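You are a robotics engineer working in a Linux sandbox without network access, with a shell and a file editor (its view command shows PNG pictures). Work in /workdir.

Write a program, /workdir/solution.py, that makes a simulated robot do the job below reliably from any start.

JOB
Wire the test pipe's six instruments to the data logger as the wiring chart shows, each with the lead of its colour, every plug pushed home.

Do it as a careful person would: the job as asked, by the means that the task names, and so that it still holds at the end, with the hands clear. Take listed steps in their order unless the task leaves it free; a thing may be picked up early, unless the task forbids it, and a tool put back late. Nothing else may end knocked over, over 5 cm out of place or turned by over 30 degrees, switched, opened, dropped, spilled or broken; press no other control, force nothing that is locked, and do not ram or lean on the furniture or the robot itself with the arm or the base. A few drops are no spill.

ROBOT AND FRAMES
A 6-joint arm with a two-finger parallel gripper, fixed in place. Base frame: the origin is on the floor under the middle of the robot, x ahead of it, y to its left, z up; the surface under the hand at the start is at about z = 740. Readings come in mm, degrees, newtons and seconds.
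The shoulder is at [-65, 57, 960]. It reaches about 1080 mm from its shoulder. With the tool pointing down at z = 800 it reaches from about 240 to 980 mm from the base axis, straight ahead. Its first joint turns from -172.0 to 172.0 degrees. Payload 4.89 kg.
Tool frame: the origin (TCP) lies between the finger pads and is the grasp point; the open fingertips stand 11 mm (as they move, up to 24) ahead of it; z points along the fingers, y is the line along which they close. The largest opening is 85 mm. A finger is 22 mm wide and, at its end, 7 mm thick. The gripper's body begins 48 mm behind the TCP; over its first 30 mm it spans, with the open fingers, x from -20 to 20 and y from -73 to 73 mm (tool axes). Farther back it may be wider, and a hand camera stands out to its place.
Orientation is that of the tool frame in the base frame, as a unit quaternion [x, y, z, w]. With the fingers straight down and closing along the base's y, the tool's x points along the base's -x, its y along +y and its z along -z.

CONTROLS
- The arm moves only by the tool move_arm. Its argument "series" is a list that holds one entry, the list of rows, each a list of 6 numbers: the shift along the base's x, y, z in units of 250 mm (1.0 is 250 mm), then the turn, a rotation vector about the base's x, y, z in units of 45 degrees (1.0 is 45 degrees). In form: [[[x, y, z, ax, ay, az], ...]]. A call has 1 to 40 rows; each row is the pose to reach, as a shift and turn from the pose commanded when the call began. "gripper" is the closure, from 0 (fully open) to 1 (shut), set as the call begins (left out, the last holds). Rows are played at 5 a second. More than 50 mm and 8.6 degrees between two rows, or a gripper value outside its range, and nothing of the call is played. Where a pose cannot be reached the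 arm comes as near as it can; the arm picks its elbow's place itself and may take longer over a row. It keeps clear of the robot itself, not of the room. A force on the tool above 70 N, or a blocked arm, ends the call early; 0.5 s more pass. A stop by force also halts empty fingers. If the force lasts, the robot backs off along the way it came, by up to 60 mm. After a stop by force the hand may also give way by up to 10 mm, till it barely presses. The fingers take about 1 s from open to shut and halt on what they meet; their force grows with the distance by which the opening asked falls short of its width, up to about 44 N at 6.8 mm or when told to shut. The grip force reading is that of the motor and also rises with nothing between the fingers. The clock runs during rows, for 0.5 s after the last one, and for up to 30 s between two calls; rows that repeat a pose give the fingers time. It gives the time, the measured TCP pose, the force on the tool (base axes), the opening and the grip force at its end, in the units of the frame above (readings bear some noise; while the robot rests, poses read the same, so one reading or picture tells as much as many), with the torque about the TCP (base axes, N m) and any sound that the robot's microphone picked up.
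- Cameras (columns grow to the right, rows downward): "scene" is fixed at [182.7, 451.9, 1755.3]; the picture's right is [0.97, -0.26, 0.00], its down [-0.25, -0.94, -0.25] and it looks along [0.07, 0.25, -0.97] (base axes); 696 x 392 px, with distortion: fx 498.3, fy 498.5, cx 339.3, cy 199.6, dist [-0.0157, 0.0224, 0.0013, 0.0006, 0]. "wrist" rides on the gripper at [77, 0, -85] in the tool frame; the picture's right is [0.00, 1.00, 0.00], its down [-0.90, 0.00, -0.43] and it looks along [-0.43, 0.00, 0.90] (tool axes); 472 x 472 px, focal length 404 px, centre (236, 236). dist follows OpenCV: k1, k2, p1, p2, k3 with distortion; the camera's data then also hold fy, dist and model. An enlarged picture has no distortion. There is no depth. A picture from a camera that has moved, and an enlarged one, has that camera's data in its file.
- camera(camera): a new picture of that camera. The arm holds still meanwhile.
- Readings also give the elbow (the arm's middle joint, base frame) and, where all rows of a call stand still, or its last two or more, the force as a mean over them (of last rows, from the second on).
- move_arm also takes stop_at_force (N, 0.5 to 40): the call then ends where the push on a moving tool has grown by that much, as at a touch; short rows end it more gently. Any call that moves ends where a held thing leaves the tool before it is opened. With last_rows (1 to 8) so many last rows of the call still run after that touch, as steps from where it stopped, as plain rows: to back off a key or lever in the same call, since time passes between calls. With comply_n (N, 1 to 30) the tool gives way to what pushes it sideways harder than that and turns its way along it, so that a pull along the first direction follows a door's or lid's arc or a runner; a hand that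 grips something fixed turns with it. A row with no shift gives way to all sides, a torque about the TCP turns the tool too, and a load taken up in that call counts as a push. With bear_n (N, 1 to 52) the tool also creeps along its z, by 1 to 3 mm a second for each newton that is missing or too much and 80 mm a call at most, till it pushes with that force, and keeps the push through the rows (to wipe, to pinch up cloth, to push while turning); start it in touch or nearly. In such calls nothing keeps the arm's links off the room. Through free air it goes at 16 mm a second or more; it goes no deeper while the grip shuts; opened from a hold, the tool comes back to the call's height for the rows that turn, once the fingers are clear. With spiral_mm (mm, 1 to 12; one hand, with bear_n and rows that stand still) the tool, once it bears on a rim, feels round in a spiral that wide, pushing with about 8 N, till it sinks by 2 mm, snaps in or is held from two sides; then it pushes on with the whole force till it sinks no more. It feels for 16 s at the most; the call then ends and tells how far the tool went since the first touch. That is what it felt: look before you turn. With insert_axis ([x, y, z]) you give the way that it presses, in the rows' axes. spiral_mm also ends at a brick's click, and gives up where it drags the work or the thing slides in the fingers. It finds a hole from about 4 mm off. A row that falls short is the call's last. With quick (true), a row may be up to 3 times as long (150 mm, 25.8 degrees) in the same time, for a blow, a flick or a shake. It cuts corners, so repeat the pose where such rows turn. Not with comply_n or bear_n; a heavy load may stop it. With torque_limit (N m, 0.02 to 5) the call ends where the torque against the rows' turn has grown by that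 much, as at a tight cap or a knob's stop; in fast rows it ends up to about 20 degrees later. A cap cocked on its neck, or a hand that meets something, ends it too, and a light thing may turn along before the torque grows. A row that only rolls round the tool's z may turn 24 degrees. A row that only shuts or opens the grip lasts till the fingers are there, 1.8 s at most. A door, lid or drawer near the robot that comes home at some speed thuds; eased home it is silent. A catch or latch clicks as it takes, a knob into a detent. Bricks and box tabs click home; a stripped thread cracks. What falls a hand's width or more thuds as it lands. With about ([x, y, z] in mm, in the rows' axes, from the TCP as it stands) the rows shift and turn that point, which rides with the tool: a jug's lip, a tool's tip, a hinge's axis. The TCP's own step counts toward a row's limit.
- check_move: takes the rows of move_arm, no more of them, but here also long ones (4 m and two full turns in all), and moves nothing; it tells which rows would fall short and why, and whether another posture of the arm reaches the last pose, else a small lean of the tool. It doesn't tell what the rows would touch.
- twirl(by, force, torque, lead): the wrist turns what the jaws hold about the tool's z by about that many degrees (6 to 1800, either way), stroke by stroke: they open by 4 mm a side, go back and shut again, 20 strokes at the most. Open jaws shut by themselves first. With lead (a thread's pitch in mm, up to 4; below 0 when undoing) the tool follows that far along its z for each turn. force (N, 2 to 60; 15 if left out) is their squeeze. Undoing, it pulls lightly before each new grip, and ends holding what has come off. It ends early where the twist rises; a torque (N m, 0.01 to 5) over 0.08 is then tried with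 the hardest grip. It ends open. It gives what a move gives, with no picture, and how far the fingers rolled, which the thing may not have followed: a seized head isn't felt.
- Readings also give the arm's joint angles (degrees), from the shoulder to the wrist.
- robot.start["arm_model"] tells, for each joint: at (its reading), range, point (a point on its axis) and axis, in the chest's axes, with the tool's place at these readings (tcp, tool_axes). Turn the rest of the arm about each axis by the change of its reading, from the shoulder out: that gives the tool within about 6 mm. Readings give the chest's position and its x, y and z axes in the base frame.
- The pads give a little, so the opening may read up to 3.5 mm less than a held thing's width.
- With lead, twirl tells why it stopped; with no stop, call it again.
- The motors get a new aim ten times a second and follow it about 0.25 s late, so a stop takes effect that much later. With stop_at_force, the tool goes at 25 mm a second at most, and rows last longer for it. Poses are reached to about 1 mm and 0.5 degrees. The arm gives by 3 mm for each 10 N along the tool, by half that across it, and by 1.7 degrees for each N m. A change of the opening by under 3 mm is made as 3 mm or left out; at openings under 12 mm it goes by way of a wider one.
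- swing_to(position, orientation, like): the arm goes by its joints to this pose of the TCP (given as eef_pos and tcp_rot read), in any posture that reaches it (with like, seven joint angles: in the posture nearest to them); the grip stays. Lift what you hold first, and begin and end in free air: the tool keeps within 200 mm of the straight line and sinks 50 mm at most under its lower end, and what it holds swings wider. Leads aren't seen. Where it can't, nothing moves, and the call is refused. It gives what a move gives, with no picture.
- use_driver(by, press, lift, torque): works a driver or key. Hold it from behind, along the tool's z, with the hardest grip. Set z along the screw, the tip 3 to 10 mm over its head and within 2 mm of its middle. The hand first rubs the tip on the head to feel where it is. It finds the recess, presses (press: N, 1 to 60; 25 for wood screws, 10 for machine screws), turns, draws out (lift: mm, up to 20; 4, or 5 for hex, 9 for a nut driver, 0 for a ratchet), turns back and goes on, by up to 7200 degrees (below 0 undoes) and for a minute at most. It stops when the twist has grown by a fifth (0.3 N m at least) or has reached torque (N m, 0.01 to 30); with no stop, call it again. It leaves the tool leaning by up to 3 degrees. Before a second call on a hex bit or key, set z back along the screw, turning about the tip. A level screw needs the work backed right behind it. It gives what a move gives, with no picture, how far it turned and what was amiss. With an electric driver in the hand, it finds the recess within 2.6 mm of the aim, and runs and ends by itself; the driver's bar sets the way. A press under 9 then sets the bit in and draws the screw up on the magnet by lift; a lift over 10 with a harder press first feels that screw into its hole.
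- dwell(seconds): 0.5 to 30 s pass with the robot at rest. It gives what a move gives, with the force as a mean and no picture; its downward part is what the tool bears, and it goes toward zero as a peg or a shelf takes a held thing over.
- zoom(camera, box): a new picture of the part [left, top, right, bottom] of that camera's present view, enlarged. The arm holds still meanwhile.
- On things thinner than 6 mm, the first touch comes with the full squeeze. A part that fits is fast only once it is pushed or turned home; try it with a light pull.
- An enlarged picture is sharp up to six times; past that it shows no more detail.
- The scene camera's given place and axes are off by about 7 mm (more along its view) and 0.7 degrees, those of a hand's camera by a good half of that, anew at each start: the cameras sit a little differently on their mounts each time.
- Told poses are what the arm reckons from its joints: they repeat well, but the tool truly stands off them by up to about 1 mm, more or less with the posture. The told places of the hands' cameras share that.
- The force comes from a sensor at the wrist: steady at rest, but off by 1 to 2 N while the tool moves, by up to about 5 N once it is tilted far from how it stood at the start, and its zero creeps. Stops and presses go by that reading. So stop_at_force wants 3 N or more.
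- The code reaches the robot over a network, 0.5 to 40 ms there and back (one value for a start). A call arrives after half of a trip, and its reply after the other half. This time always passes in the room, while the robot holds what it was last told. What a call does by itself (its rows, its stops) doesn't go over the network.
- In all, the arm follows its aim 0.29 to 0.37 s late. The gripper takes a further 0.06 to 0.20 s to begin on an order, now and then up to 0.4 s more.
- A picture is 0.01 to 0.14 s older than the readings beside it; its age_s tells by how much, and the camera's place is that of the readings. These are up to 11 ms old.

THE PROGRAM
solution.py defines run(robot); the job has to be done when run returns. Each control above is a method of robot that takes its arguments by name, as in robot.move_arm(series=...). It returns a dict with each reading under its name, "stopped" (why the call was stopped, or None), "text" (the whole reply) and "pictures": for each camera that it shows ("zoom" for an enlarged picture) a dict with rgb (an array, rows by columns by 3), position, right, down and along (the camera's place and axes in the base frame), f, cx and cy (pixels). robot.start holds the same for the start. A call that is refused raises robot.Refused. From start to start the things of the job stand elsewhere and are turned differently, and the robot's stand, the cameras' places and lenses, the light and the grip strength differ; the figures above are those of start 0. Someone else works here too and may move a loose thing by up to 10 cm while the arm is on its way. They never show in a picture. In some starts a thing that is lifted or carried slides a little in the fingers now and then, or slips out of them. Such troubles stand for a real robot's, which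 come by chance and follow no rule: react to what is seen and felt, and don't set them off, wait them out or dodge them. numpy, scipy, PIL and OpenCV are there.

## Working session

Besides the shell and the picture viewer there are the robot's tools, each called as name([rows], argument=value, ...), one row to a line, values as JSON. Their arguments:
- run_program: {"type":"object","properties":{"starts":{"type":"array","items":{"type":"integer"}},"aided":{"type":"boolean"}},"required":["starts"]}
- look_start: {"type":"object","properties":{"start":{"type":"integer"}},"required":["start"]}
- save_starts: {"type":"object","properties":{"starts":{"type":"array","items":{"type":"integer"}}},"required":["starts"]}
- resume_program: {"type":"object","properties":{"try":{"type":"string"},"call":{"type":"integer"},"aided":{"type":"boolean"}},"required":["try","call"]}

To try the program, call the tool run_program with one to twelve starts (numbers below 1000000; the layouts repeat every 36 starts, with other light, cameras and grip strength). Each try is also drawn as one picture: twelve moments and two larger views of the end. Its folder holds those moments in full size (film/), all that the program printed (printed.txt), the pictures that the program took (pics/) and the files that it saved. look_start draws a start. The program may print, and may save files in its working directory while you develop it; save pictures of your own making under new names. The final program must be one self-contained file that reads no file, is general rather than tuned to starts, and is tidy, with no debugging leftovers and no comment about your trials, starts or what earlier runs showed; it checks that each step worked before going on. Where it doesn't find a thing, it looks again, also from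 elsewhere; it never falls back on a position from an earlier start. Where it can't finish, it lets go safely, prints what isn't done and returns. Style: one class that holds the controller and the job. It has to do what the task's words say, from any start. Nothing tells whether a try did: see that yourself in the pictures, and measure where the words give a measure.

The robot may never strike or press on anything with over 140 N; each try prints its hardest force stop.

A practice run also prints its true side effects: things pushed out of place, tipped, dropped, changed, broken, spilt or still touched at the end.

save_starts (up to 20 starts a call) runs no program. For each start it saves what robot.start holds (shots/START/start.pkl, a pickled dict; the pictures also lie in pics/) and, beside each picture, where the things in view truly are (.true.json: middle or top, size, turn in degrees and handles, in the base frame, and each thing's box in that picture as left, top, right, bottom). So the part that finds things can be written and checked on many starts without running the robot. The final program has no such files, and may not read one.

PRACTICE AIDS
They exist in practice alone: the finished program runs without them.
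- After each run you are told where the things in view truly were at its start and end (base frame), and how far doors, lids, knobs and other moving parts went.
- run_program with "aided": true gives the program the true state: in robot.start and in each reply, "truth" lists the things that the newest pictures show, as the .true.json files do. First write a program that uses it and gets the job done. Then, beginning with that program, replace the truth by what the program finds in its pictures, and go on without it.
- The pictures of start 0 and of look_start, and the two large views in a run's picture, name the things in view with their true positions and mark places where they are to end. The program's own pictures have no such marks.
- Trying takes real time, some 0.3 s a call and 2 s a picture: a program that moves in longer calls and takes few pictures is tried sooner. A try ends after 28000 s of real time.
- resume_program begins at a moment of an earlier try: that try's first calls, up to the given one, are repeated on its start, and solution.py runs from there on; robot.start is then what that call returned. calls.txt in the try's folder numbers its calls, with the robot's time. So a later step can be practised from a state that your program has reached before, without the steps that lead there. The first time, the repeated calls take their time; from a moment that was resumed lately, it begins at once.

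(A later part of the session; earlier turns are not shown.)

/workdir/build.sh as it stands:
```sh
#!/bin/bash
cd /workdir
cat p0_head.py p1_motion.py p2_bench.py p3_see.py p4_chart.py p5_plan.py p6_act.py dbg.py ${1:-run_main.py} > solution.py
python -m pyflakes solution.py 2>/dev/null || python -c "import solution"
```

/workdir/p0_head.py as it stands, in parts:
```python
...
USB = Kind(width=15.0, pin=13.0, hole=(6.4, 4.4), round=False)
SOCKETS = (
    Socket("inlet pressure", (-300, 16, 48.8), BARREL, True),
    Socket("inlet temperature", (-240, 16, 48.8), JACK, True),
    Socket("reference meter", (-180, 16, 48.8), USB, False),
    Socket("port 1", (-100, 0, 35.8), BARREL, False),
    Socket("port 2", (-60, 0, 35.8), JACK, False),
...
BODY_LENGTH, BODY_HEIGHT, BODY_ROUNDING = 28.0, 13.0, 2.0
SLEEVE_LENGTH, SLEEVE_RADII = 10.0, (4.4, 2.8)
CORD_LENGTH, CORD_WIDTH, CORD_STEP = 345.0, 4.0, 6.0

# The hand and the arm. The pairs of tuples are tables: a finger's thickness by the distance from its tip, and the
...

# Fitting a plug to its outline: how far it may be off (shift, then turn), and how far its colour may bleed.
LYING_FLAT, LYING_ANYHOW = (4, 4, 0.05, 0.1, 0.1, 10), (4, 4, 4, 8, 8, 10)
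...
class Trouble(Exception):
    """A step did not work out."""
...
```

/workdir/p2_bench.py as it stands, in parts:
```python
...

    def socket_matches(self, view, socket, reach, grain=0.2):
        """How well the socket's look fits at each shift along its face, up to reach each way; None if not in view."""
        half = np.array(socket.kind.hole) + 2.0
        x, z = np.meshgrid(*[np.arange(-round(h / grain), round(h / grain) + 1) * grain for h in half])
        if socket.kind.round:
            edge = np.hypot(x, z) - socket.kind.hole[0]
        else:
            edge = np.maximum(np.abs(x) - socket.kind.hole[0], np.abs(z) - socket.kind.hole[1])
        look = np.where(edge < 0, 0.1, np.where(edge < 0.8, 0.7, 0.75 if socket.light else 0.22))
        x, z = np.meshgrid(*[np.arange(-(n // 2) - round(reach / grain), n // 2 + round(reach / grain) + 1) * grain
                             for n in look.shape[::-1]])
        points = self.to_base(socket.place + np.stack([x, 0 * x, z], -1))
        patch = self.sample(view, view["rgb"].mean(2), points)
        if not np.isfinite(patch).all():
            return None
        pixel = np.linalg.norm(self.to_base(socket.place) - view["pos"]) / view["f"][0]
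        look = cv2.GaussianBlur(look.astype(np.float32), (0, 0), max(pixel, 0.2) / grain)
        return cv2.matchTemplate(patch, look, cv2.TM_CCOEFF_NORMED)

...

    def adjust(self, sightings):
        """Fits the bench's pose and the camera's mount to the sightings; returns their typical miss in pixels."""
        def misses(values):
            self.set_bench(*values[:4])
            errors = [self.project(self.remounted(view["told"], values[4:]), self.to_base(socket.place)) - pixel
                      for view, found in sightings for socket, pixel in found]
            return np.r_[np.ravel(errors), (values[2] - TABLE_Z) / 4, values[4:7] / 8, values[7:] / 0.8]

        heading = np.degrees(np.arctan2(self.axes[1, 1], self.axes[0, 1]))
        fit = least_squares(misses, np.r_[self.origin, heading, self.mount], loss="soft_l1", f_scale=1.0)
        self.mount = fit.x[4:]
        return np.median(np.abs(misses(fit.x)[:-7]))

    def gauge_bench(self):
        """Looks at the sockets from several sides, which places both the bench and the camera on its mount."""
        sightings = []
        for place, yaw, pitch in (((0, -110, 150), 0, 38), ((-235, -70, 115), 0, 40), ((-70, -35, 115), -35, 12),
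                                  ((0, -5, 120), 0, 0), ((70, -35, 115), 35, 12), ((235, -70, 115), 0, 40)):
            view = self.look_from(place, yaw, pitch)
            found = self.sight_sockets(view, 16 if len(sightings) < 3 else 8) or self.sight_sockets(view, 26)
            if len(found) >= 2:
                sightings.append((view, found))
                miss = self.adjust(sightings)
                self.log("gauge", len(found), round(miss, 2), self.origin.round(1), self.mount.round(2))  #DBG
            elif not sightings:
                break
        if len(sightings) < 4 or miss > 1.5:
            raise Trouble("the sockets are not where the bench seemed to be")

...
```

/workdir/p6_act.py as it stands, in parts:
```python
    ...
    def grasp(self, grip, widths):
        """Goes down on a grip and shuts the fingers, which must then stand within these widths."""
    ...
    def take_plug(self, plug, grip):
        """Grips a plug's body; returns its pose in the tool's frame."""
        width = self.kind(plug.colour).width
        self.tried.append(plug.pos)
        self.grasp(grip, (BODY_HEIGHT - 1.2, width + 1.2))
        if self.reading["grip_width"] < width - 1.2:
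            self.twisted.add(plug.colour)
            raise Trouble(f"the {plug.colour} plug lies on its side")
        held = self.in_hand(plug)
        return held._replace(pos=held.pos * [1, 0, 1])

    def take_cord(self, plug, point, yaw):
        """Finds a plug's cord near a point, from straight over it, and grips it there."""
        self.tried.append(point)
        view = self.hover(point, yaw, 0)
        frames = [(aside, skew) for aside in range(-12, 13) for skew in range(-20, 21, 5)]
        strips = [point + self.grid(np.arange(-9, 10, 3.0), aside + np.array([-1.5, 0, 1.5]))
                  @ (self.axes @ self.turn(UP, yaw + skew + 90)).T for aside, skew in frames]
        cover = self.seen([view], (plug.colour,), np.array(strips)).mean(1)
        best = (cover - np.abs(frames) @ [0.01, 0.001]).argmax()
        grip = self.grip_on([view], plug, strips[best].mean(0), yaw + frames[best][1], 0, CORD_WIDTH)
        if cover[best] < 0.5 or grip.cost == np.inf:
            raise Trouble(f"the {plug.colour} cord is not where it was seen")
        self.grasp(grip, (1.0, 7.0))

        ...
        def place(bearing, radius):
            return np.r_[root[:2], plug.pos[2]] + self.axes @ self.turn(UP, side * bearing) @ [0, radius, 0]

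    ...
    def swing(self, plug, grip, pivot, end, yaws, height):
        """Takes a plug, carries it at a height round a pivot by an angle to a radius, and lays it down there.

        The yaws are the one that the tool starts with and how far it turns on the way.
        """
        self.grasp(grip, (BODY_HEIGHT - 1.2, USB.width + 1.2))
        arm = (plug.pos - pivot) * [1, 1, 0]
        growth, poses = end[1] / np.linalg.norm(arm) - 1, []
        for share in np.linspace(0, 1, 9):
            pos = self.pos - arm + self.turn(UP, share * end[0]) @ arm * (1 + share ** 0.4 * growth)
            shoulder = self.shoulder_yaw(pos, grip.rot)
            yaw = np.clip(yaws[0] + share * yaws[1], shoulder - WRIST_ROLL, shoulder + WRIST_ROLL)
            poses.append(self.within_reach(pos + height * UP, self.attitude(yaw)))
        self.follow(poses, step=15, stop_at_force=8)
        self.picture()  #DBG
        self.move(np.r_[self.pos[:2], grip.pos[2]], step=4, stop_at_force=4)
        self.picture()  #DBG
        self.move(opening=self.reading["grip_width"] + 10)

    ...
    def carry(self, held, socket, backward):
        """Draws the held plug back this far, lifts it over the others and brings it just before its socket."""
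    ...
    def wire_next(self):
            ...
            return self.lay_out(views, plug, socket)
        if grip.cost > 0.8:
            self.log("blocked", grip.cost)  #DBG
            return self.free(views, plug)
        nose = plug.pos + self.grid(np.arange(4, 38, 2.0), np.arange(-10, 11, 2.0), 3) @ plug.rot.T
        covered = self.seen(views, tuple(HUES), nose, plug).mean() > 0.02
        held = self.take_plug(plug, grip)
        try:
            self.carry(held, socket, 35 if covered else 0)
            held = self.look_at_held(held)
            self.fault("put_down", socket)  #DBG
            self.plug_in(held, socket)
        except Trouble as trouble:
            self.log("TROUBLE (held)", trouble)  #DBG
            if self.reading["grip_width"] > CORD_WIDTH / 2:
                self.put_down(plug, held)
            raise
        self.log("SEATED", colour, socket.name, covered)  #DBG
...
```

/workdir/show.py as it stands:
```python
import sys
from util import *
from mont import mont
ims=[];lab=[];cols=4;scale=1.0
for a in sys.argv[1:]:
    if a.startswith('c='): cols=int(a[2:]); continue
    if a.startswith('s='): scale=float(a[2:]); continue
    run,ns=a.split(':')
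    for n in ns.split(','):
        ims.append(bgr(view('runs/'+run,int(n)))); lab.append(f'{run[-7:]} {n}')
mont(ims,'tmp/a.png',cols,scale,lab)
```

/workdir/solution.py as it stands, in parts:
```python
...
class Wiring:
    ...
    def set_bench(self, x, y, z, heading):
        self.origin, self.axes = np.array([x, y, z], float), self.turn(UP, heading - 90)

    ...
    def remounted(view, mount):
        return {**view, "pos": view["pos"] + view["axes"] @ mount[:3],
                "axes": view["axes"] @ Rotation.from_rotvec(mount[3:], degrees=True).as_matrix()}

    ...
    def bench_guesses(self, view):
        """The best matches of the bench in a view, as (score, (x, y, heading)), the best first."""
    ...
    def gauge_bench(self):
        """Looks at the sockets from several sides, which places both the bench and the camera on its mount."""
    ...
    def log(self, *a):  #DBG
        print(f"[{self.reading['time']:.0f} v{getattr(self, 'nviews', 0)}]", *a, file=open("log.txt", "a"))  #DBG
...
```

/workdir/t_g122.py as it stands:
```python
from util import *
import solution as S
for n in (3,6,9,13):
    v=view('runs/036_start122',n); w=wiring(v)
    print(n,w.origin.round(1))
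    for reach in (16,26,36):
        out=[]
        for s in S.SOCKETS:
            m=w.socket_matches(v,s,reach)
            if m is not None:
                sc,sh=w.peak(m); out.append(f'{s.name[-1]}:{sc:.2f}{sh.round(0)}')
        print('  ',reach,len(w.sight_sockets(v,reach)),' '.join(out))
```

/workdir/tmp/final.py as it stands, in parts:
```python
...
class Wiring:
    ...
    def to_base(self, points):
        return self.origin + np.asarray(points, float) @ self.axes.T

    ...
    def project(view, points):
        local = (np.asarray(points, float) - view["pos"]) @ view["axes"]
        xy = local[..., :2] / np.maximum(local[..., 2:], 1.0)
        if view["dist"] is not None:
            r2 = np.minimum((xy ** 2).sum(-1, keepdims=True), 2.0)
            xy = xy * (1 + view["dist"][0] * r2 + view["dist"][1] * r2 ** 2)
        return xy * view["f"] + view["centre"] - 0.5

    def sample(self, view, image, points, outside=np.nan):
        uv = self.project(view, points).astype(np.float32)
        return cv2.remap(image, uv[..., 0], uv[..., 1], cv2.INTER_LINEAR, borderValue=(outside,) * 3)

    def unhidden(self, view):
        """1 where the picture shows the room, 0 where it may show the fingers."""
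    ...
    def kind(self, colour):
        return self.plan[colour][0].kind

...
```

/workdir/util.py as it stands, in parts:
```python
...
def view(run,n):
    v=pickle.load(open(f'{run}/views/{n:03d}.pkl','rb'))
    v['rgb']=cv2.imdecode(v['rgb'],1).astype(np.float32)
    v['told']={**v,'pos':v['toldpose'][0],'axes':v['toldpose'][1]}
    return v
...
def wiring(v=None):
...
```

```bash
cd /workdir && cat t_gauge.py; python - <<'EOF'
s=open('p2_bench.py').read()
old=s[s.index("    def socket_matches"):s.index("    def adjust")]
new='''    def socket_matches(self, view, socket, reach):
        """How well the socket's look fits at each shift along its face, up to reach each way."""
        half = np.array(socket.kind.hole) + 2.0
        x, z = np.meshgrid(*[np.arange(-round(h / GRAIN), round(h / GRAIN) + 1) * GRAIN for h in half])
        if socket.kind.round:
            edge = np.hypot(x, z) - socket.kind.hole[0]
        else:
            edge = np.maximum(np.abs(x) - socket.kind.hole[0], np.abs(z) - socket.kind.hole[1])
        look = np.where(edge < 0, 0.1, np.where(edge < 0.8, 0.7, 0.75 if socket.light else 0.22))
        x, z = np.meshgrid(*[np.arange(-(n // 2) - round(reach / GRAIN), n // 2 + round(reach / GRAIN) + 1) * GRAIN
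                             for n in look.shape[::-1]])
        patch = self.sample(view, view["rgb"].mean(2), self.to_base(socket.place + np.stack([x, 0 * x, z], -1)))
        pixel = np.linalg.norm(self.to_base(socket.place) - view["pos"]) / view["f"][0]
        look = cv2.GaussianBlur(look.astype(np.float32), (0, 0), max(pixel / GRAIN, 1))
        unseen = cv2.matchTemplate(np.isnan(patch).astype(np.float32), np.ones_like(look), cv2.TM_CCORR) > 0.5
        return np.where(unseen, 0, cv2.matchTemplate(np.nan_to_num(patch), look, cv2.TM_CCOEFF_NORMED))

    @staticmethod
    def peak(scores):
        """The height of a map's peak and its shift from the map's middle."""
        row, col = np.unravel_index(scores.argmax(), scores.shape)
        shift = np.array([col, row], float) - np.array(scores.shape[::-1]) // 2
        if 0 < row < len(scores) - 1 and 0 < col < scores.shape[1] - 1:
            for k, (a, b, c) in enumerate((scores[row, col - 1:col + 2], scores[row - 1:row + 2, col])):
                shift[k] += 0.5 * (a - c) / min(a - 2 * b + c, -1e-9)
            return scores[row, col], shift * GRAIN
        return 0.0, shift * GRAIN

    def sight_sockets(self, view, reach):
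        """The sockets that a view shows, each with the pixel of its middle; they share one shift and one scale."""
        clear = cv2.erode(self.unhidden(view), np.ones((25, 25)), borderValue=0)
        sockets = [socket for socket in SOCKETS if self.sample(view, clear, self.to_base([[socket.place]]), 0) > 0.5]
        if len(sockets) < 2:
            return []
        maps = [self.socket_matches(view, socket, reach) for socket in sockets]
        blunt = [ndimage.maximum_filter(scores, 7) + 0.3 * scores for scores in maps]
        along = np.array([socket.place[0] for socket in sockets], float)
        options = []
        for scale in np.linspace(-1, 1, 25) * reach / 260:
            slides = scale * (along - along.mean())
            height, shift = self.peak(sum(np.roll(scores, -round(slide / GRAIN), 1)
                                          for scores, slide in zip(blunt, slides)))
            options.append((height - abs(scale), np.c_[slides, 0 * slides] + shift))
        span, found = np.arange(len(maps[0])) * GRAIN - reach, []
        for socket, scores, (x, z) in zip(sockets, maps, max(options, key=lambda option: option[0])[1]):
            score, (x, z) = self.peak(scores - (np.hypot(span[None] - x, span[:, None] - z) > 3.5))
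            if score > 0.62:
                found.append((socket, self.project(view, self.to_base(np.add(socket.place, (x, 0, z))))))
        return found

'''
s=s.replace(old,new)
s=s.replace("found = self.sight_sockets(view, 16 if len(sightings) < 3 else 8) or self.sight_sockets(view, 26)","found = self.sight_sockets(view, (36, 24, 24, 12, 8, 8)[len(sightings)])")
open('p2_bench.py','w').write(s)
s=open('p0_head.py').read()
s=s.replace("CORD_LENGTH, CORD_WIDTH, CORD_STEP = 345.0, 4.0, 6.0\n","CORD_LENGTH, CORD_WIDTH = 345.0, 4.0\n")
s=s.replace("# Fitting a plug","# The steps in which a socket's face and a cord are searched.\nGRAIN, CORD_STEP = 0.2, 6.0\n\n# Fitting a plug")
open('p0_head.py','w').write(s)
EOF
./build.sh
```

```text
from util import *
import solution as S
run='runs/024_start2'
for n in (5,6,7):
    v=view(run,n); w=wiring(v)
    print(n,[(r,len(w.sight_sockets(v,r))) for r in (8,14,20,26)])
```

```bash
cd /workdir && cat > t_gauge2.py <<'EOF'
import sys,glob,re,time
from util import *
import solution as S
np.set_printoptions(suppress=True,linewidth=200)
rng=np.random.default_rng(int(sys.argv[1]))
runs=[d for d in sorted(glob.glob('runs/03[4-6]_*')) if re.search(r'v8\] gauge',open(d+'/log.txt').read())][int(sys.argv[1])%2::2]
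for d in runs:
    vs=[view(d,n) for n in range(2,10)]; ref=vs[-1]['bench']
    for trial in range(2):
        total=np.r_[rng.normal(0,4,2),rng.choice([-22,22]),rng.normal(0,0.5,3)] if trial else ref[2]
        w=wiring(); logs=[]; w.log=lambda *a: logs.append(a[1])
        told=[w.remounted(w.remounted(v['told'],ref[2]),-total) for v in vs]
        it=iter(zip(vs,told))
        def look(*a,**k):
            v,t=next(it); return {**v,**{k:w.remounted(t,w.mount)[k] for k in('pos','axes')},'told':t}
        w.look_from=look; t0=time.time()
        sc,(x,y,h)=max(w.bench_guesses(look())); w.set_bench(x,y,740,h); off=(w.origin-ref[0])@ref[1]
        try:
            w.gauge_bench(); ok='ok'
        except S.Trouble as e: ok='FAIL'
        print(d[5:],trial,ok,round(float(sc),2),off.round()[:2],logs,((w.origin-ref[0])@ref[1]).round(1),(w.mount-total).round(1)[:3],round(time.time()-t0,1),flush=True)
EOF
(python t_gauge2.py 0 > tmp/g0.txt 2>&1 &) ; python t_gauge2.py 1 > tmp/g1.txt 2>&1; sleep 10; cat tmp/g0.txt tmp/g1.txt
```

```text
034_start38 0 ok 0.85 [4. 2.] [6, 3, 4, 4, 4, 3] [-0. -0. -0.] [0.2 0.1 0. ] 1.1
034_start38 1 ok 0.94 [-3. -2.] [6, 3, 4, 4, 4, 3] [ 0.   0.  -0.2] [0.2 0.2 0.2] 1.3
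034_start50 0 ok 0.94 [-5.  7.] [6, 3, 4, 6, 4, 3] [0.  0.  0.1] [0.  0.1 0. ] 1.3
034_start50 1 ok 0.87 [-17. -15.] [5, 3, 4, 6, 4, 3] [ 0.   0.  -0.2] [0.3 0.1 0.3] 1.0
034_start56 0 ok 0.93 [ 2. -1.] [6, 3, 4, 6, 4, 3] [ 0. -0. -0.] [-0.   0.  -0.1] 1.0
034_start56 1 ok 0.84 [10. -1.] [6, 3, 3, 6, 4, 3] [-0.  -0.  -0.2] [-0.3  0.6  0. ] 1.1
034_start62 0 ok 1.0 [-4. -1.] [6, 3, 4, 6, 4, 3] [-0.  0.  0.] [ 0.1  0.  -0. ] 1.0
034_start62 1 ok 1.04 [-2.  1.] [6, 3, 4, 6, 4, 3] [0. 0. 0.] [ 0.1  0.2 -0. ] 1.2
034_start66 0 ok 0.93 [-1. -2.] [6, 3, 4, 5, 4, 3] [-0. -0. -0.] [-0. -0. -0.] 1.2
034_start66 1 ok 0.91 [-11.  -5.] [6, 3, 4, 5, 4, 3] [-0.  -0.  -0.1] [0.2 0.  0.1] 1.1
034_start91 0 ok 0.92 [4. 1.] [6, 3, 4, 5, 4, 3] [0. 0. 0.] [-0. -0.  0.] 1.5
034_start91 1 ok 0.86 [ -9. -25.] [6, 3, 3, 5, 4, 3] [ 0.1  0.  -0.3] [-0.2  0.5  0.2] 0.9
035_start108 0 ok 0.94 [10.  6.] [6, 3, 4, 6, 4, 3] [0.  0.  0.1] [-0.   0.1 -0. ] 1.1
035_start108 1 ok 0.9 [20. -7.] [3, 3, 4, 6, 4, 3] [ 0.   0.  -0.2] [-0.2  0.1  0.2] 1.2
035_start110 0 ok 0.93 [10. -5.] [6, 3, 4, 5, 4, 3] [-0.  -0.   0.1] [-0.  0. -0.] 1.2
035_start110 1 ok 1.03 [22. 12.] [6, 3, 4, 5, 4, 3] [0.  0.  0.1] [-0.1  0.4 -0.2] 1.0
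035_start112 0 ok 1.0 [ 2. -1.] [6, 3, 4, 6, 4, 3] [0.  0.  0.1] [-0.2  0.2 -0.1] 0.9
035_start112 1 ok 0.98 [16. 13.] [6, 3, 4, 6, 4, 3] [0.  0.  0.2] [-0.5  0.4 -0.1] 1.1
035_start114 0 ok 0.93 [ 3. -6.] [6, 3, 4, 5, 4, 3] [-0.   0.   0.1] [ 0.1 -0.1 -0.1] 1.0
035_start114 1 ok 1.03 [3. 3.] [6, 3, 4, 5, 4, 3] [ 0.   0.1 -0.1] [-0.1  0.3  0. ] 1.3
035_start116 0 ok 0.95 [ 9. -3.] [6, 3, 4, 6, 4, 3] [-0.  0.  0.] [ 0.1 -0.   0. ] 1.2
035_start116 1 ok 0.89 [  3. -19.] [6, 3, 3, 6, 4, 3] [ 0.   0.  -0.2] [-0.3  0.6  0.2] 1.1
035_start118 0 ok 0.92 [6. 0.] [6, 3, 4, 6, 4, 3] [-0. -0. -0.] [-0.   0.  -0.1] 0.9
035_start118 1 ok 0.89 [  4. -21.] [6, 3, 3, 6, 4, 3] [ 0.  -0.  -0.2] [0.2 0.5 0. ] 1.5
036_start120 0 ok 0.93 [ 1. -5.] [6, 3, 4, 5, 4, 3] [-0.   0.   0.1] [ 0.  -0.  -0.1] 1.2
036_start120 1 FAIL 0.89 [ -4. -27.] [] [ -3.9 -26.7   1.4] [-6.3 -5.3 22. ] 0.6
036_start123 0 ok 1.03 [  5. -11.] [6, 3, 4, 6, 4, 3] [-0.   0.   0.1] [ 0.2  0.3 -0.2] 1.1
036_start123 1 ok 1.04 [-10.  11.] [6, 3, 4, 6, 4, 3] [-0.   0.   0.2] [ 0.3  0.5 -0.2] 1.5
036_start125 0 ok 0.87 [10. -0.] [6, 3, 4, 5, 4, 3] [0.  0.  0.1] [-0.1  0.1 -0. ] 1.1
036_start125 1 ok 0.91 [-0. -3.] [6, 3, 5, 5, 4, 3] [0.  0.1 0.1] [-0.   0.3  0. ] 1.1
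036_start127 0 ok 0.93 [ 2. -9.] [6, 3, 4, 5, 4, 3] [-0.  0.  0.] [-0.1  0.1 -0.1] 1.1
036_start127 1 ok 1.0 [6. 4.] [6, 3, 4, 5, 4, 3] [-0.   0.   0.1] [-0.1  0.  -0.1] 1.2
036_start129 0 ok 0.99 [ 2. -8.] [6, 3, 4, 6, 4, 3] [0.  0.  0.1] [ 0.3  0.1 -0.2] 1.2
036_start129 1 ok 0.85 [ 9. -2.] [6, 3, 3, 6, 4, 3] [-0.  -0.   0.3] [ 0.2 -0.6 -0.3] 1.2
036_start131 0 ok 0.96 [-4. -6.] [6, 3, 4, 6, 4, 3] [0.  0.  0.1] [-0.  0.  0.] 1.5
036_start131 1 ok 0.88 [-5. -8.] [6, 3, 4, 6, 4, 3] [-0.   0.   0.1] [0.2 0.  0.1] 1.2
034_start42 0 ok 0.97 [-1.  3.] [6, 3, 4, 6, 4, 3] [-0.   0.   0.1] [ 0.1  0.1 -0. ] 1.3
034_start42 1 ok 0.9 [ 21. -16.] [5, 3, 4, 6, 4, 3] [ 0.   0.  -0.1] [0.1 0.1 0.1] 0.9
034_start52 0 ok 1.02 [-1. -7.] [6, 3, 4, 6, 4, 3] [-0.   0.   0.1] [ 0.2  0.1 -0.1] 1.2
034_start52 1 ok 0.99 [-1. -2.] [6, 3, 4, 6, 4, 3] [0.  0.  0.1] [ 0.1  0.2 -0.1] 1.0
034_start61 0 ok 0.94 [ 4. -4.] [6, 3, 4, 6, 4, 3] [ 0. -0.  0.] [-0.1 -0.  -0. ] 1.1
034_start61 1 ok 0.99 [ 7. -4.] [6, 3, 4, 6, 4, 3] [ 0.   0.  -0.2] [-0.1  0.2  0.1] 1.1
034_start63 0 ok 0.9 [8. 1.] [6, 3, 4, 6, 4, 3] [-0.   0.   0.1] [ 0.  0. -0.] 1.6
034_start63 1 ok 0.82 [21. -2.] [6, 3, 4, 6, 4, 3] [-0.   0.   0.1] [0.  0.2 0. ] 1.5
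034_start88 0 ok 0.9 [-0.  1.] [6, 3, 4, 5, 4, 3] [-0.  -0.   0.1] [-0.  -0.   0.1] 1.1
034_start88 1 ok 0.91 [ -2. -28.] [6, 3, 3, 5, 4, 3] [ 0.1  0.  -0.3] [-0.3  1.   0.3] 1.6
034_start99 0 ok 0.91 [ 5. -3.] [6, 3, 4, 5, 4, 3] [ 0.  0. -0.] [ 0. -0.  0.] 1.1
034_start99 1 ok 0.83 [-28.   7.] [6, 3, 4, 5, 4, 3] [-0.  -0.   0.1] [-0.3 -0.5 -0.1] 1.5
035_start109 0 ok 1.01 [-1. -6.] [6, 3, 4, 6, 4, 3] [-0.   0.   0.1] [ 0.3  0.3 -0.1] 1.5
035_start109 1 ok 0.89 [13. -7.] [6, 3, 4, 6, 4, 3] [ 0.   0.1 -0. ] [0.4 0.4 0.1] 1.3
035_start111 0 ok 0.91 [ 6. -1.] [6, 3, 4, 6, 4, 3] [ 0. -0.  0.] [-0.  0. -0.] 1.4
035_start111 1 ok 0.98 [-1. -3.] [6, 3, 4, 6, 4, 3] [-0.   0.  -0.2] [0.  0.3 0.1] 1.3
035_start113 0 ok 0.94 [ 6. -4.] [6, 3, 4, 6, 4, 3] [-0. -0.  0.] [ 0.1  0.1 -0.1] 1.3
035_start113 1 ok 0.86 [  1. -13.] [6, 3, 4, 5, 4, 3] [ 0. -0.  0.] [0.2 0.2 0. ] 1.0
035_start115 0 ok 0.95 [ 5. -5.] [6, 3, 4, 5, 4, 3] [0.  0.  0.1] [-0.1 -0.   0.1] 1.5
035_start115 1 ok 0.88 [-22.   3.] [4, 3, 3, 5, 4, 3] [0.  0.  0.1] [-0.2 -0.2  0. ] 1.2
035_start117 0 ok 1.02 [-1. -5.] [6, 3, 4, 6, 4, 3] [-0.   0.   0.1] [ 0.3  0.4 -0.1] 1.1
035_start117 1 ok 0.89 [  0. -21.] [6, 3, 3, 3] [-2.1 -0.4  1.7] [ 2.2  2.9 -1.1] 0.9
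035_start119 0 ok 0.94 [ -3. -13.] [6, 3, 4, 4, 4, 3] [ 0. -0. -0.] [-0.1 -0.   0. ] 1.3
035_start119 1 ok 0.8 [ 21. -10.] [6, 3, 4, 4, 4, 3] [-0.   0.  -0.1] [0.1 0.5 0.1] 1.4
036_start121 0 ok 0.94 [ 8. -3.] [6, 3, 4, 6, 4, 3] [0. 0. 0.] [0. 0. 0.] 1.2
036_start121 1 ok 0.85 [28. -5.] [6, 3, 3, 6, 4, 3] [0.  0.  0.2] [ 0.4 -0.2 -0.1] 1.0
036_start124 0 ok 0.98 [-4.  2.] [6, 3, 4, 6, 4, 3] [ 0.  -0.   0.1] [-0.   0.1 -0.1] 1.0
036_start124 1 ok 0.89 [23. -5.] [6, 3, 3, 6, 4, 3] [-0.  -0.   0.2] [ 0.4 -0.2 -0.2] 1.1
036_start126 0 ok 0.93 [8. 7.] [6, 3, 4, 6, 4, 3] [-0.   0.   0.1] [-0.2  0.1 -0.1] 1.0
036_start126 1 ok 0.97 [-7.  1.] [6, 3, 4, 6, 4, 3] [-0.   0.   0.1] [-0.1  0.4 -0. ] 0.9
036_start128 0 ok 0.99 [-0.  2.] [6, 3, 4, 6, 4, 3] [ 0.  -0.   0.1] [-0.   0.1 -0.1] 1.1
036_start128 1 ok 0.86 [10. -5.] [6, 3, 4, 6, 4, 3] [-0.  -0.   0.2] [-0.1 -0.2 -0.1] 1.5
036_start130 0 ok 0.91 [ 2. -5.] [6, 3, 4, 6, 4, 3] [0.  0.  0.1] [-0.1 -0.   0.1] 1.4
036_start130 1 ok 0.81 [14. -6.] [4, 3, 3, 6, 4, 3] [0.  0.  0.1] [ 0.2 -0.2  0. ] 1.1
```

```bash
cd /workdir && sed -i 's/(36, 24, 24, 12, 8, 8)\[len(sightings)\]/(38, 32, 32, 14, 8, 8)[len(sightings)]/; s/if len(sightings) < 4 or miss > 1.5/if len(sightings) < 5 or miss > 1.5/' p2_bench.py && ./build.sh && python t_g122.py 2>&1 | grep -A0 "   36" | cut -c1-8; grep -v places runs/036_start130/log.txt | sed -n '/v57\]/,/v73\]/p' | cut -c1-150;  grep -v places runs/036_start131/log.txt | sed -n '/v57\]/,/v73\]/p' | cut -c1-150; python show.py 036_start130:58,59,64,69 036_start131:58,59,64,69 c=4 s=0.9
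```

```text
   36 6 
--
   36 6 
--
   36 6 
--
   36 6 
[458 v57] options o(2,-265,116|0.99)>60:0.42 g(269,-241,-1|0.95)>-20:4.01 b(-155,-243,-4|0.98)>20:4.01 w(149,-242,2|0.95)>100:4.01 w(255,-281,-19|0.96
[470 v59] inspect orange [ 1.000e-01 -2.631e+02  8.700e+00] [-155.8    9.3  -21.2] 0.95 0.76
[476 v59] grasp [   0.3 -261.7   30.2] 0.27 [-0.8 -0.3  0.5] [-0.7 -0.4  0.4] 17.9 31.4
[476 v59] TROUBLE the fingers did not shut on what they were meant to
[492 v62] options o(10,-262,118|0.98)>60:1.21 g(269,-241,-1|0.96)>-20:4.01 b(-155,-243,-3|0.98)>20:4.01 w(149,-241,0|0.92)>100:4.01 w(255,-281,-19|0.9
[504 v64] inspect orange [   7.9 -259.8    9.6] [-152.5    9.5  -22.4] 0.95 0.75
[511 v64] grasp [  10.8 -258.1   30.6] 0.35 [-0.6 -0.2  0.3] [-0.6 -0.1  0.3] 17.9 31.8
[511 v64] TROUBLE the fingers did not shut on what they were meant to
[527 v67] options o(12,-263,119|0.97)>60:2.23 g(268,-241,-1|0.97)>-20:4.01 b(-155,-243,-4|0.98)>20:4.01 w(149,-242,2|0.93)>100:4.01 w(255,-280,-18|0.9
[539 v69] inspect orange [  10.2 -261.3    8.9] [-152.2   10.8  -21.5] 0.97 0.75
[545 v69] grasp [  12.8 -260.    30. ] 0.76 [-0.7  0.   0.6] [-0.7 -0.2  0.5] 17.9 32.2
[545 v69] TROUBLE the fingers did not shut on what they were meant to
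[561 v72] options o(14,-264,119|0.98)>60:3.03 g(268,-241,-1|0.93)>-20:4.01 b(-154,-243,-4|0.98)>20:4.01 w(149,-242,2|0.91)>100:4.01 w(255,-281,-19|0.9
[561 v72] tug orange 0.65 10 [  67. -236.    5.] -61 0 [90. 49.  0.]
[574 v73]   call: stopped in row 17: the force on the tool changed b None [-0.8 -0.6  0.8]
[468 v57] options g(231,-260,-116|0.98)>180:0.09 b(-136,-249,-28|0.98)>-180:4.15 b(-67,-338,-44|0.98)>20:4.66 y(-51,-205,-7|0.98)>-240:4.67 o(16,-304,
[480 v59] inspect green [ 228.5 -257.8    9.9] [-21.6   7.2  27.2] 1.0 0.44
[486 v59] grasp [ 227.9 -257.5   29.6] 0.07 [ 1.3 -0.1  0.9] [ 0.9 -0.1  0.9] 19.1 31.5
[486 v59] TROUBLE the fingers did not shut on what they were meant to
[502 v62] options g(227,-259,-118|0.97)>180:1.17 b(-136,-249,-28|0.98)>-180:4.15 y(-52,-205,-4|0.98)>-240:4.67 b(-67,-338,-45|0.98)>20:4.68 o(16,-304,
[514 v64] inspect green [ 224.6 -256.8   10.4] [-24.3   6.3  25.9] 1.0 0.44
[521 v64] grasp [ 223.8 -255.8   29.9] 0.53 [ 0.8 -0.2  0.9] [ 0.8 -0.3  1. ] 19.1 31.7
[521 v64] TROUBLE the fingers did not shut on what they were meant to
[538 v67] options g(224,-261,-120|0.97)>180:2.35 b(-136,-249,-28|0.98)>-180:4.15 b(-68,-338,-45|0.99)>20:4.63 y(-51,-205,-7|0.98)>-240:4.67 o(16,-304,
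[552 v69] inspect green [ 221.  -259.    10.1] [-25.    6.2  23.5] 1.0 0.47
[552 v69] blocked 0.9903624081611634
[552 v69] free green 0.3 [18.   7.5 17.2] 0.0
[559 v69] grasp [ 239.3 -267.9   26.8] 0.3 [ 0.6 -0.3  0.8] [0.8 0.1 1. ] 18.7 31.6
[559 v69] TROUBLE the fingers did not shut on what they were meant to
[574 v72] options g(223,-261,-121|0.97)>180:3.10 w(203,-234,179|0.84)>300:4.10 b(-136,-249,-28|0.98)>-180:4.15 b(-67,-338,-44|0.98)>20:4.65 y(-51,-205
[574 v72] tug green 0.81 9 [ 175. -238.    6.] 63 -20 [-69.  75.   0.]
[590 v73] grasp [ 175.8 -236.7   24.9] 0.42 [-0.4 -1.1  5.7] [-0.1 -1.   6.3] 2.4 31.6
```

View /workdir/tmp/a.png

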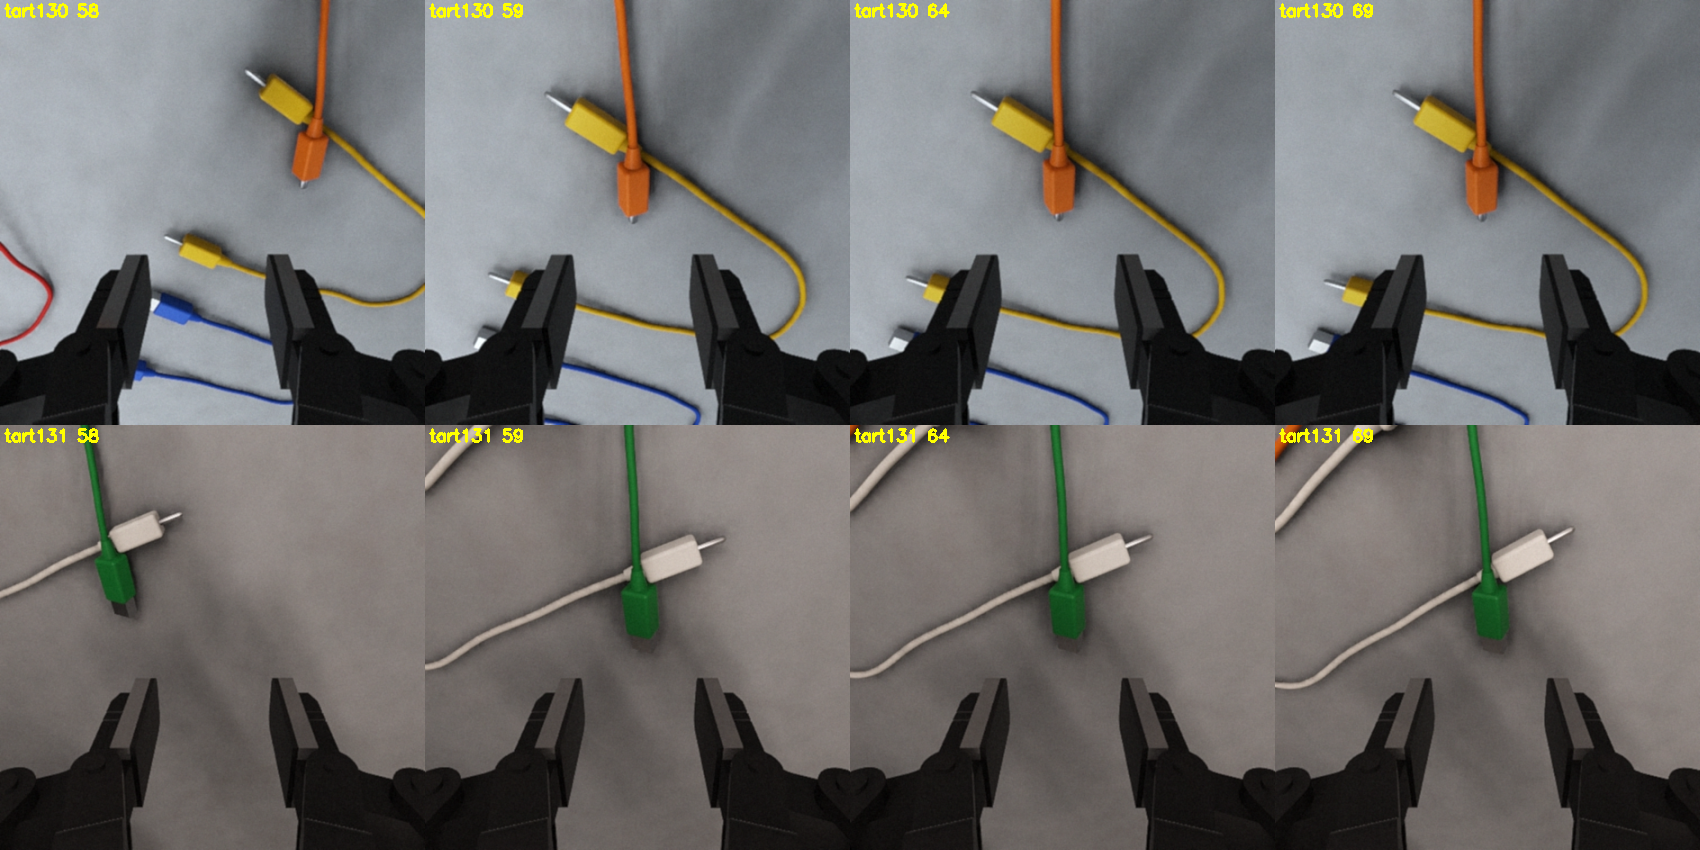

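```bash
cd /workdir && python - <<'EOF'
def edit(f, pairs):
    s=open(f).read()
    for a,b in pairs:
        assert s.count(a)==1,(f,a,s.count(a))
        s=s.replace(a,b)
    open(f,'w').write(s)
edit('p0_head.py',[("CORD_LENGTH, CORD_WIDTH = 345.0, 4.0\n","CORD_LENGTH, CORD_WIDTH = 345.0, 4.0\nOPENINGS_ON_PLUG, OPENINGS_ON_CORD = (11.8, 20.3), (1.0, 7.0)\n")])
edit('p6_act.py',[
("self.grasp(grip, (BODY_HEIGHT - 1.2, width + 1.2))","self.grasp(grip, OPENINGS_ON_PLUG)"),
("self.grasp(grip, (BODY_HEIGHT - 1.2, USB.width + 1.2))","self.grasp(grip, OPENINGS_ON_PLUG)"),
("self.grasp(grip, (1.0, 7.0))","self.grasp(grip, OPENINGS_ON_CORD)"),
('''        width = self.kind(plug.colour).width
        self.tried.append(plug.pos)
        self.grasp(grip, OPENINGS_ON_PLUG)
        if self.reading["grip_width"] < width - 1.2:''','''        self.tried.append(plug.pos)
        self.grasp(grip, OPENINGS_ON_PLUG)
        if self.reading["grip_width"] < self.kind(plug.colour).width - 1.2:'''),
('''        try:
            self.carry(held''','''        try:
            if self.reading["grip_width"] > socket.kind.width + 1.2:
                raise Trouble(f"the {colour} plug is not held squarely")
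            self.carry(held'''),
])
EOF
./build.sh; grep -B26 "TROUBLE (held)" runs/036_start123/log.txt | cut -c1-110;  grep -B26 "TROUBLE (held)" runs/036_start129/log.txt | cut -c1-110 | head -14; python show.py 036_start123:87,88,89,92 036_start129:69,70,71,74 c=4 s=0.8
```

```text
[702 v87] inspect green [ 244.6 -237.7    8. ] [-9.3  8.7  3.7] 0.99 0.8
[708 v87] grasp [ 244.4 -237.1   27.9] 0.02 [-0.4  0.1  0.3] [-0.4  0.2  0.5] 15.2 29.6
[723 v88] held [-1.76 -0.61 -0.02] [-0.  -0.   0.7] 0.87
[723 v88] held [-1.18 -0.68 -1.29] [ 0.  -5.9  0.6] 0.9
[723 v88] jut 1.9
[728 v88] enter (0, 0) 3.6 [-0.  -0.7] [-0.3 -9.5  0.6]
[730 v88] push 2 6.2 [-0.2 -0.5] [  0.8 -26.2   5.9] None
[732 v88] push 5 5.3 [-0.3 -0.5] [  1.1 -31.1   7.4] None
[735 v89] held [-0.01  0.41  0.  ] [-0.1 -0.   0.8] 0.89
[735 v89] held [ 0.82  0.35 -1.35] [-0.1 -3.4  0.8] 0.92
[735 v89] jut 1.9
[735 v89] tip 7
[740 v89] enter (0, 0) 0.8 [0.4 1.5] [ -0.1 -15.    6.7]
[743 v90] held [-0.54 -0.17 -0.01] [-0.  -0.   0.7] 0.87
[743 v90] held [ 0.26 -0.21 -1.27] [-0.  -3.1  0.7] 0.92
[743 v90] jut 1.4
[743 v90] tip -7
[748 v90] enter (0, 0) 2.3 [-0.2 -2.9] [ 1.  -8.1 -2.5]
[751 v91] held [0.25 0.28 0.  ] [-0.  -0.   0.6] 0.92
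[751 v91] held [ 0.99  0.24 -1.12] [-0.  -2.4  0.6] 0.92
[751 v91] jut 1.6
[751 v91] tip 14
[756 v91] enter (0, 0) -0.9 [ 0.1 -0.3] [  1.1 -19.5   3.4]
[759 v92] held [ 0.13 -0.45  0.01] [-0.  -0.   0.7] 0.89
[759 v92] held [ 0.57 -0.48 -0.74] [-0.  -2.4  0.7] 0.88
[759 v92] jut 1.8
[759 v92] TROUBLE (held) the green plug does not go into test meter
[546 v69] grasp [ -79.5 -214.6   26.8] 0.02 [-0.3  0.8  0. ] [-0.4  0.7  0.1] 13.2 39.4
[559 v70] held [-0.25  0.1  -0.  ] [-0.1 -0.   0.5] 0.81
[559 v70] held [-0.29  0.1  -0.83] [-0.1 -6.4  0.6] 0.88
[559 v70] jut 3.9
[564 v70] enter (0, 0) 4.8 [-0.1 -1.2] [ 0.4 -4.6 -0.9]
[567 v70] push 2 5.3 [-0.3 -0.4] [  2.8 -23.4   6.7] None
[568 v70] push 5 4.1 [-0.1 -0.3] [  2.4 -27.9   5.6] None
[570 v70] push 8 2.4 [-0.3 -0.3] [  3.9 -30.3   5.9] None
[573 v71] held [ 0.42 -0.05  0.01] [-0.1 -0.   0.2] 0.87
[573 v71] held [ 0.72 -0.08 -1.15] [-0.  -5.8  0.3] 0.89
[573 v71] jut 4.4
[573 v71] tip 7
[579 v71] enter (0, 0) 0.6 [-0.2 -0.6] [  0.8 -15.7   3.3]
[581 v72] held [-0.25 -0.19 -0.  ] [-0.  -0.   0.3] 0.89
```

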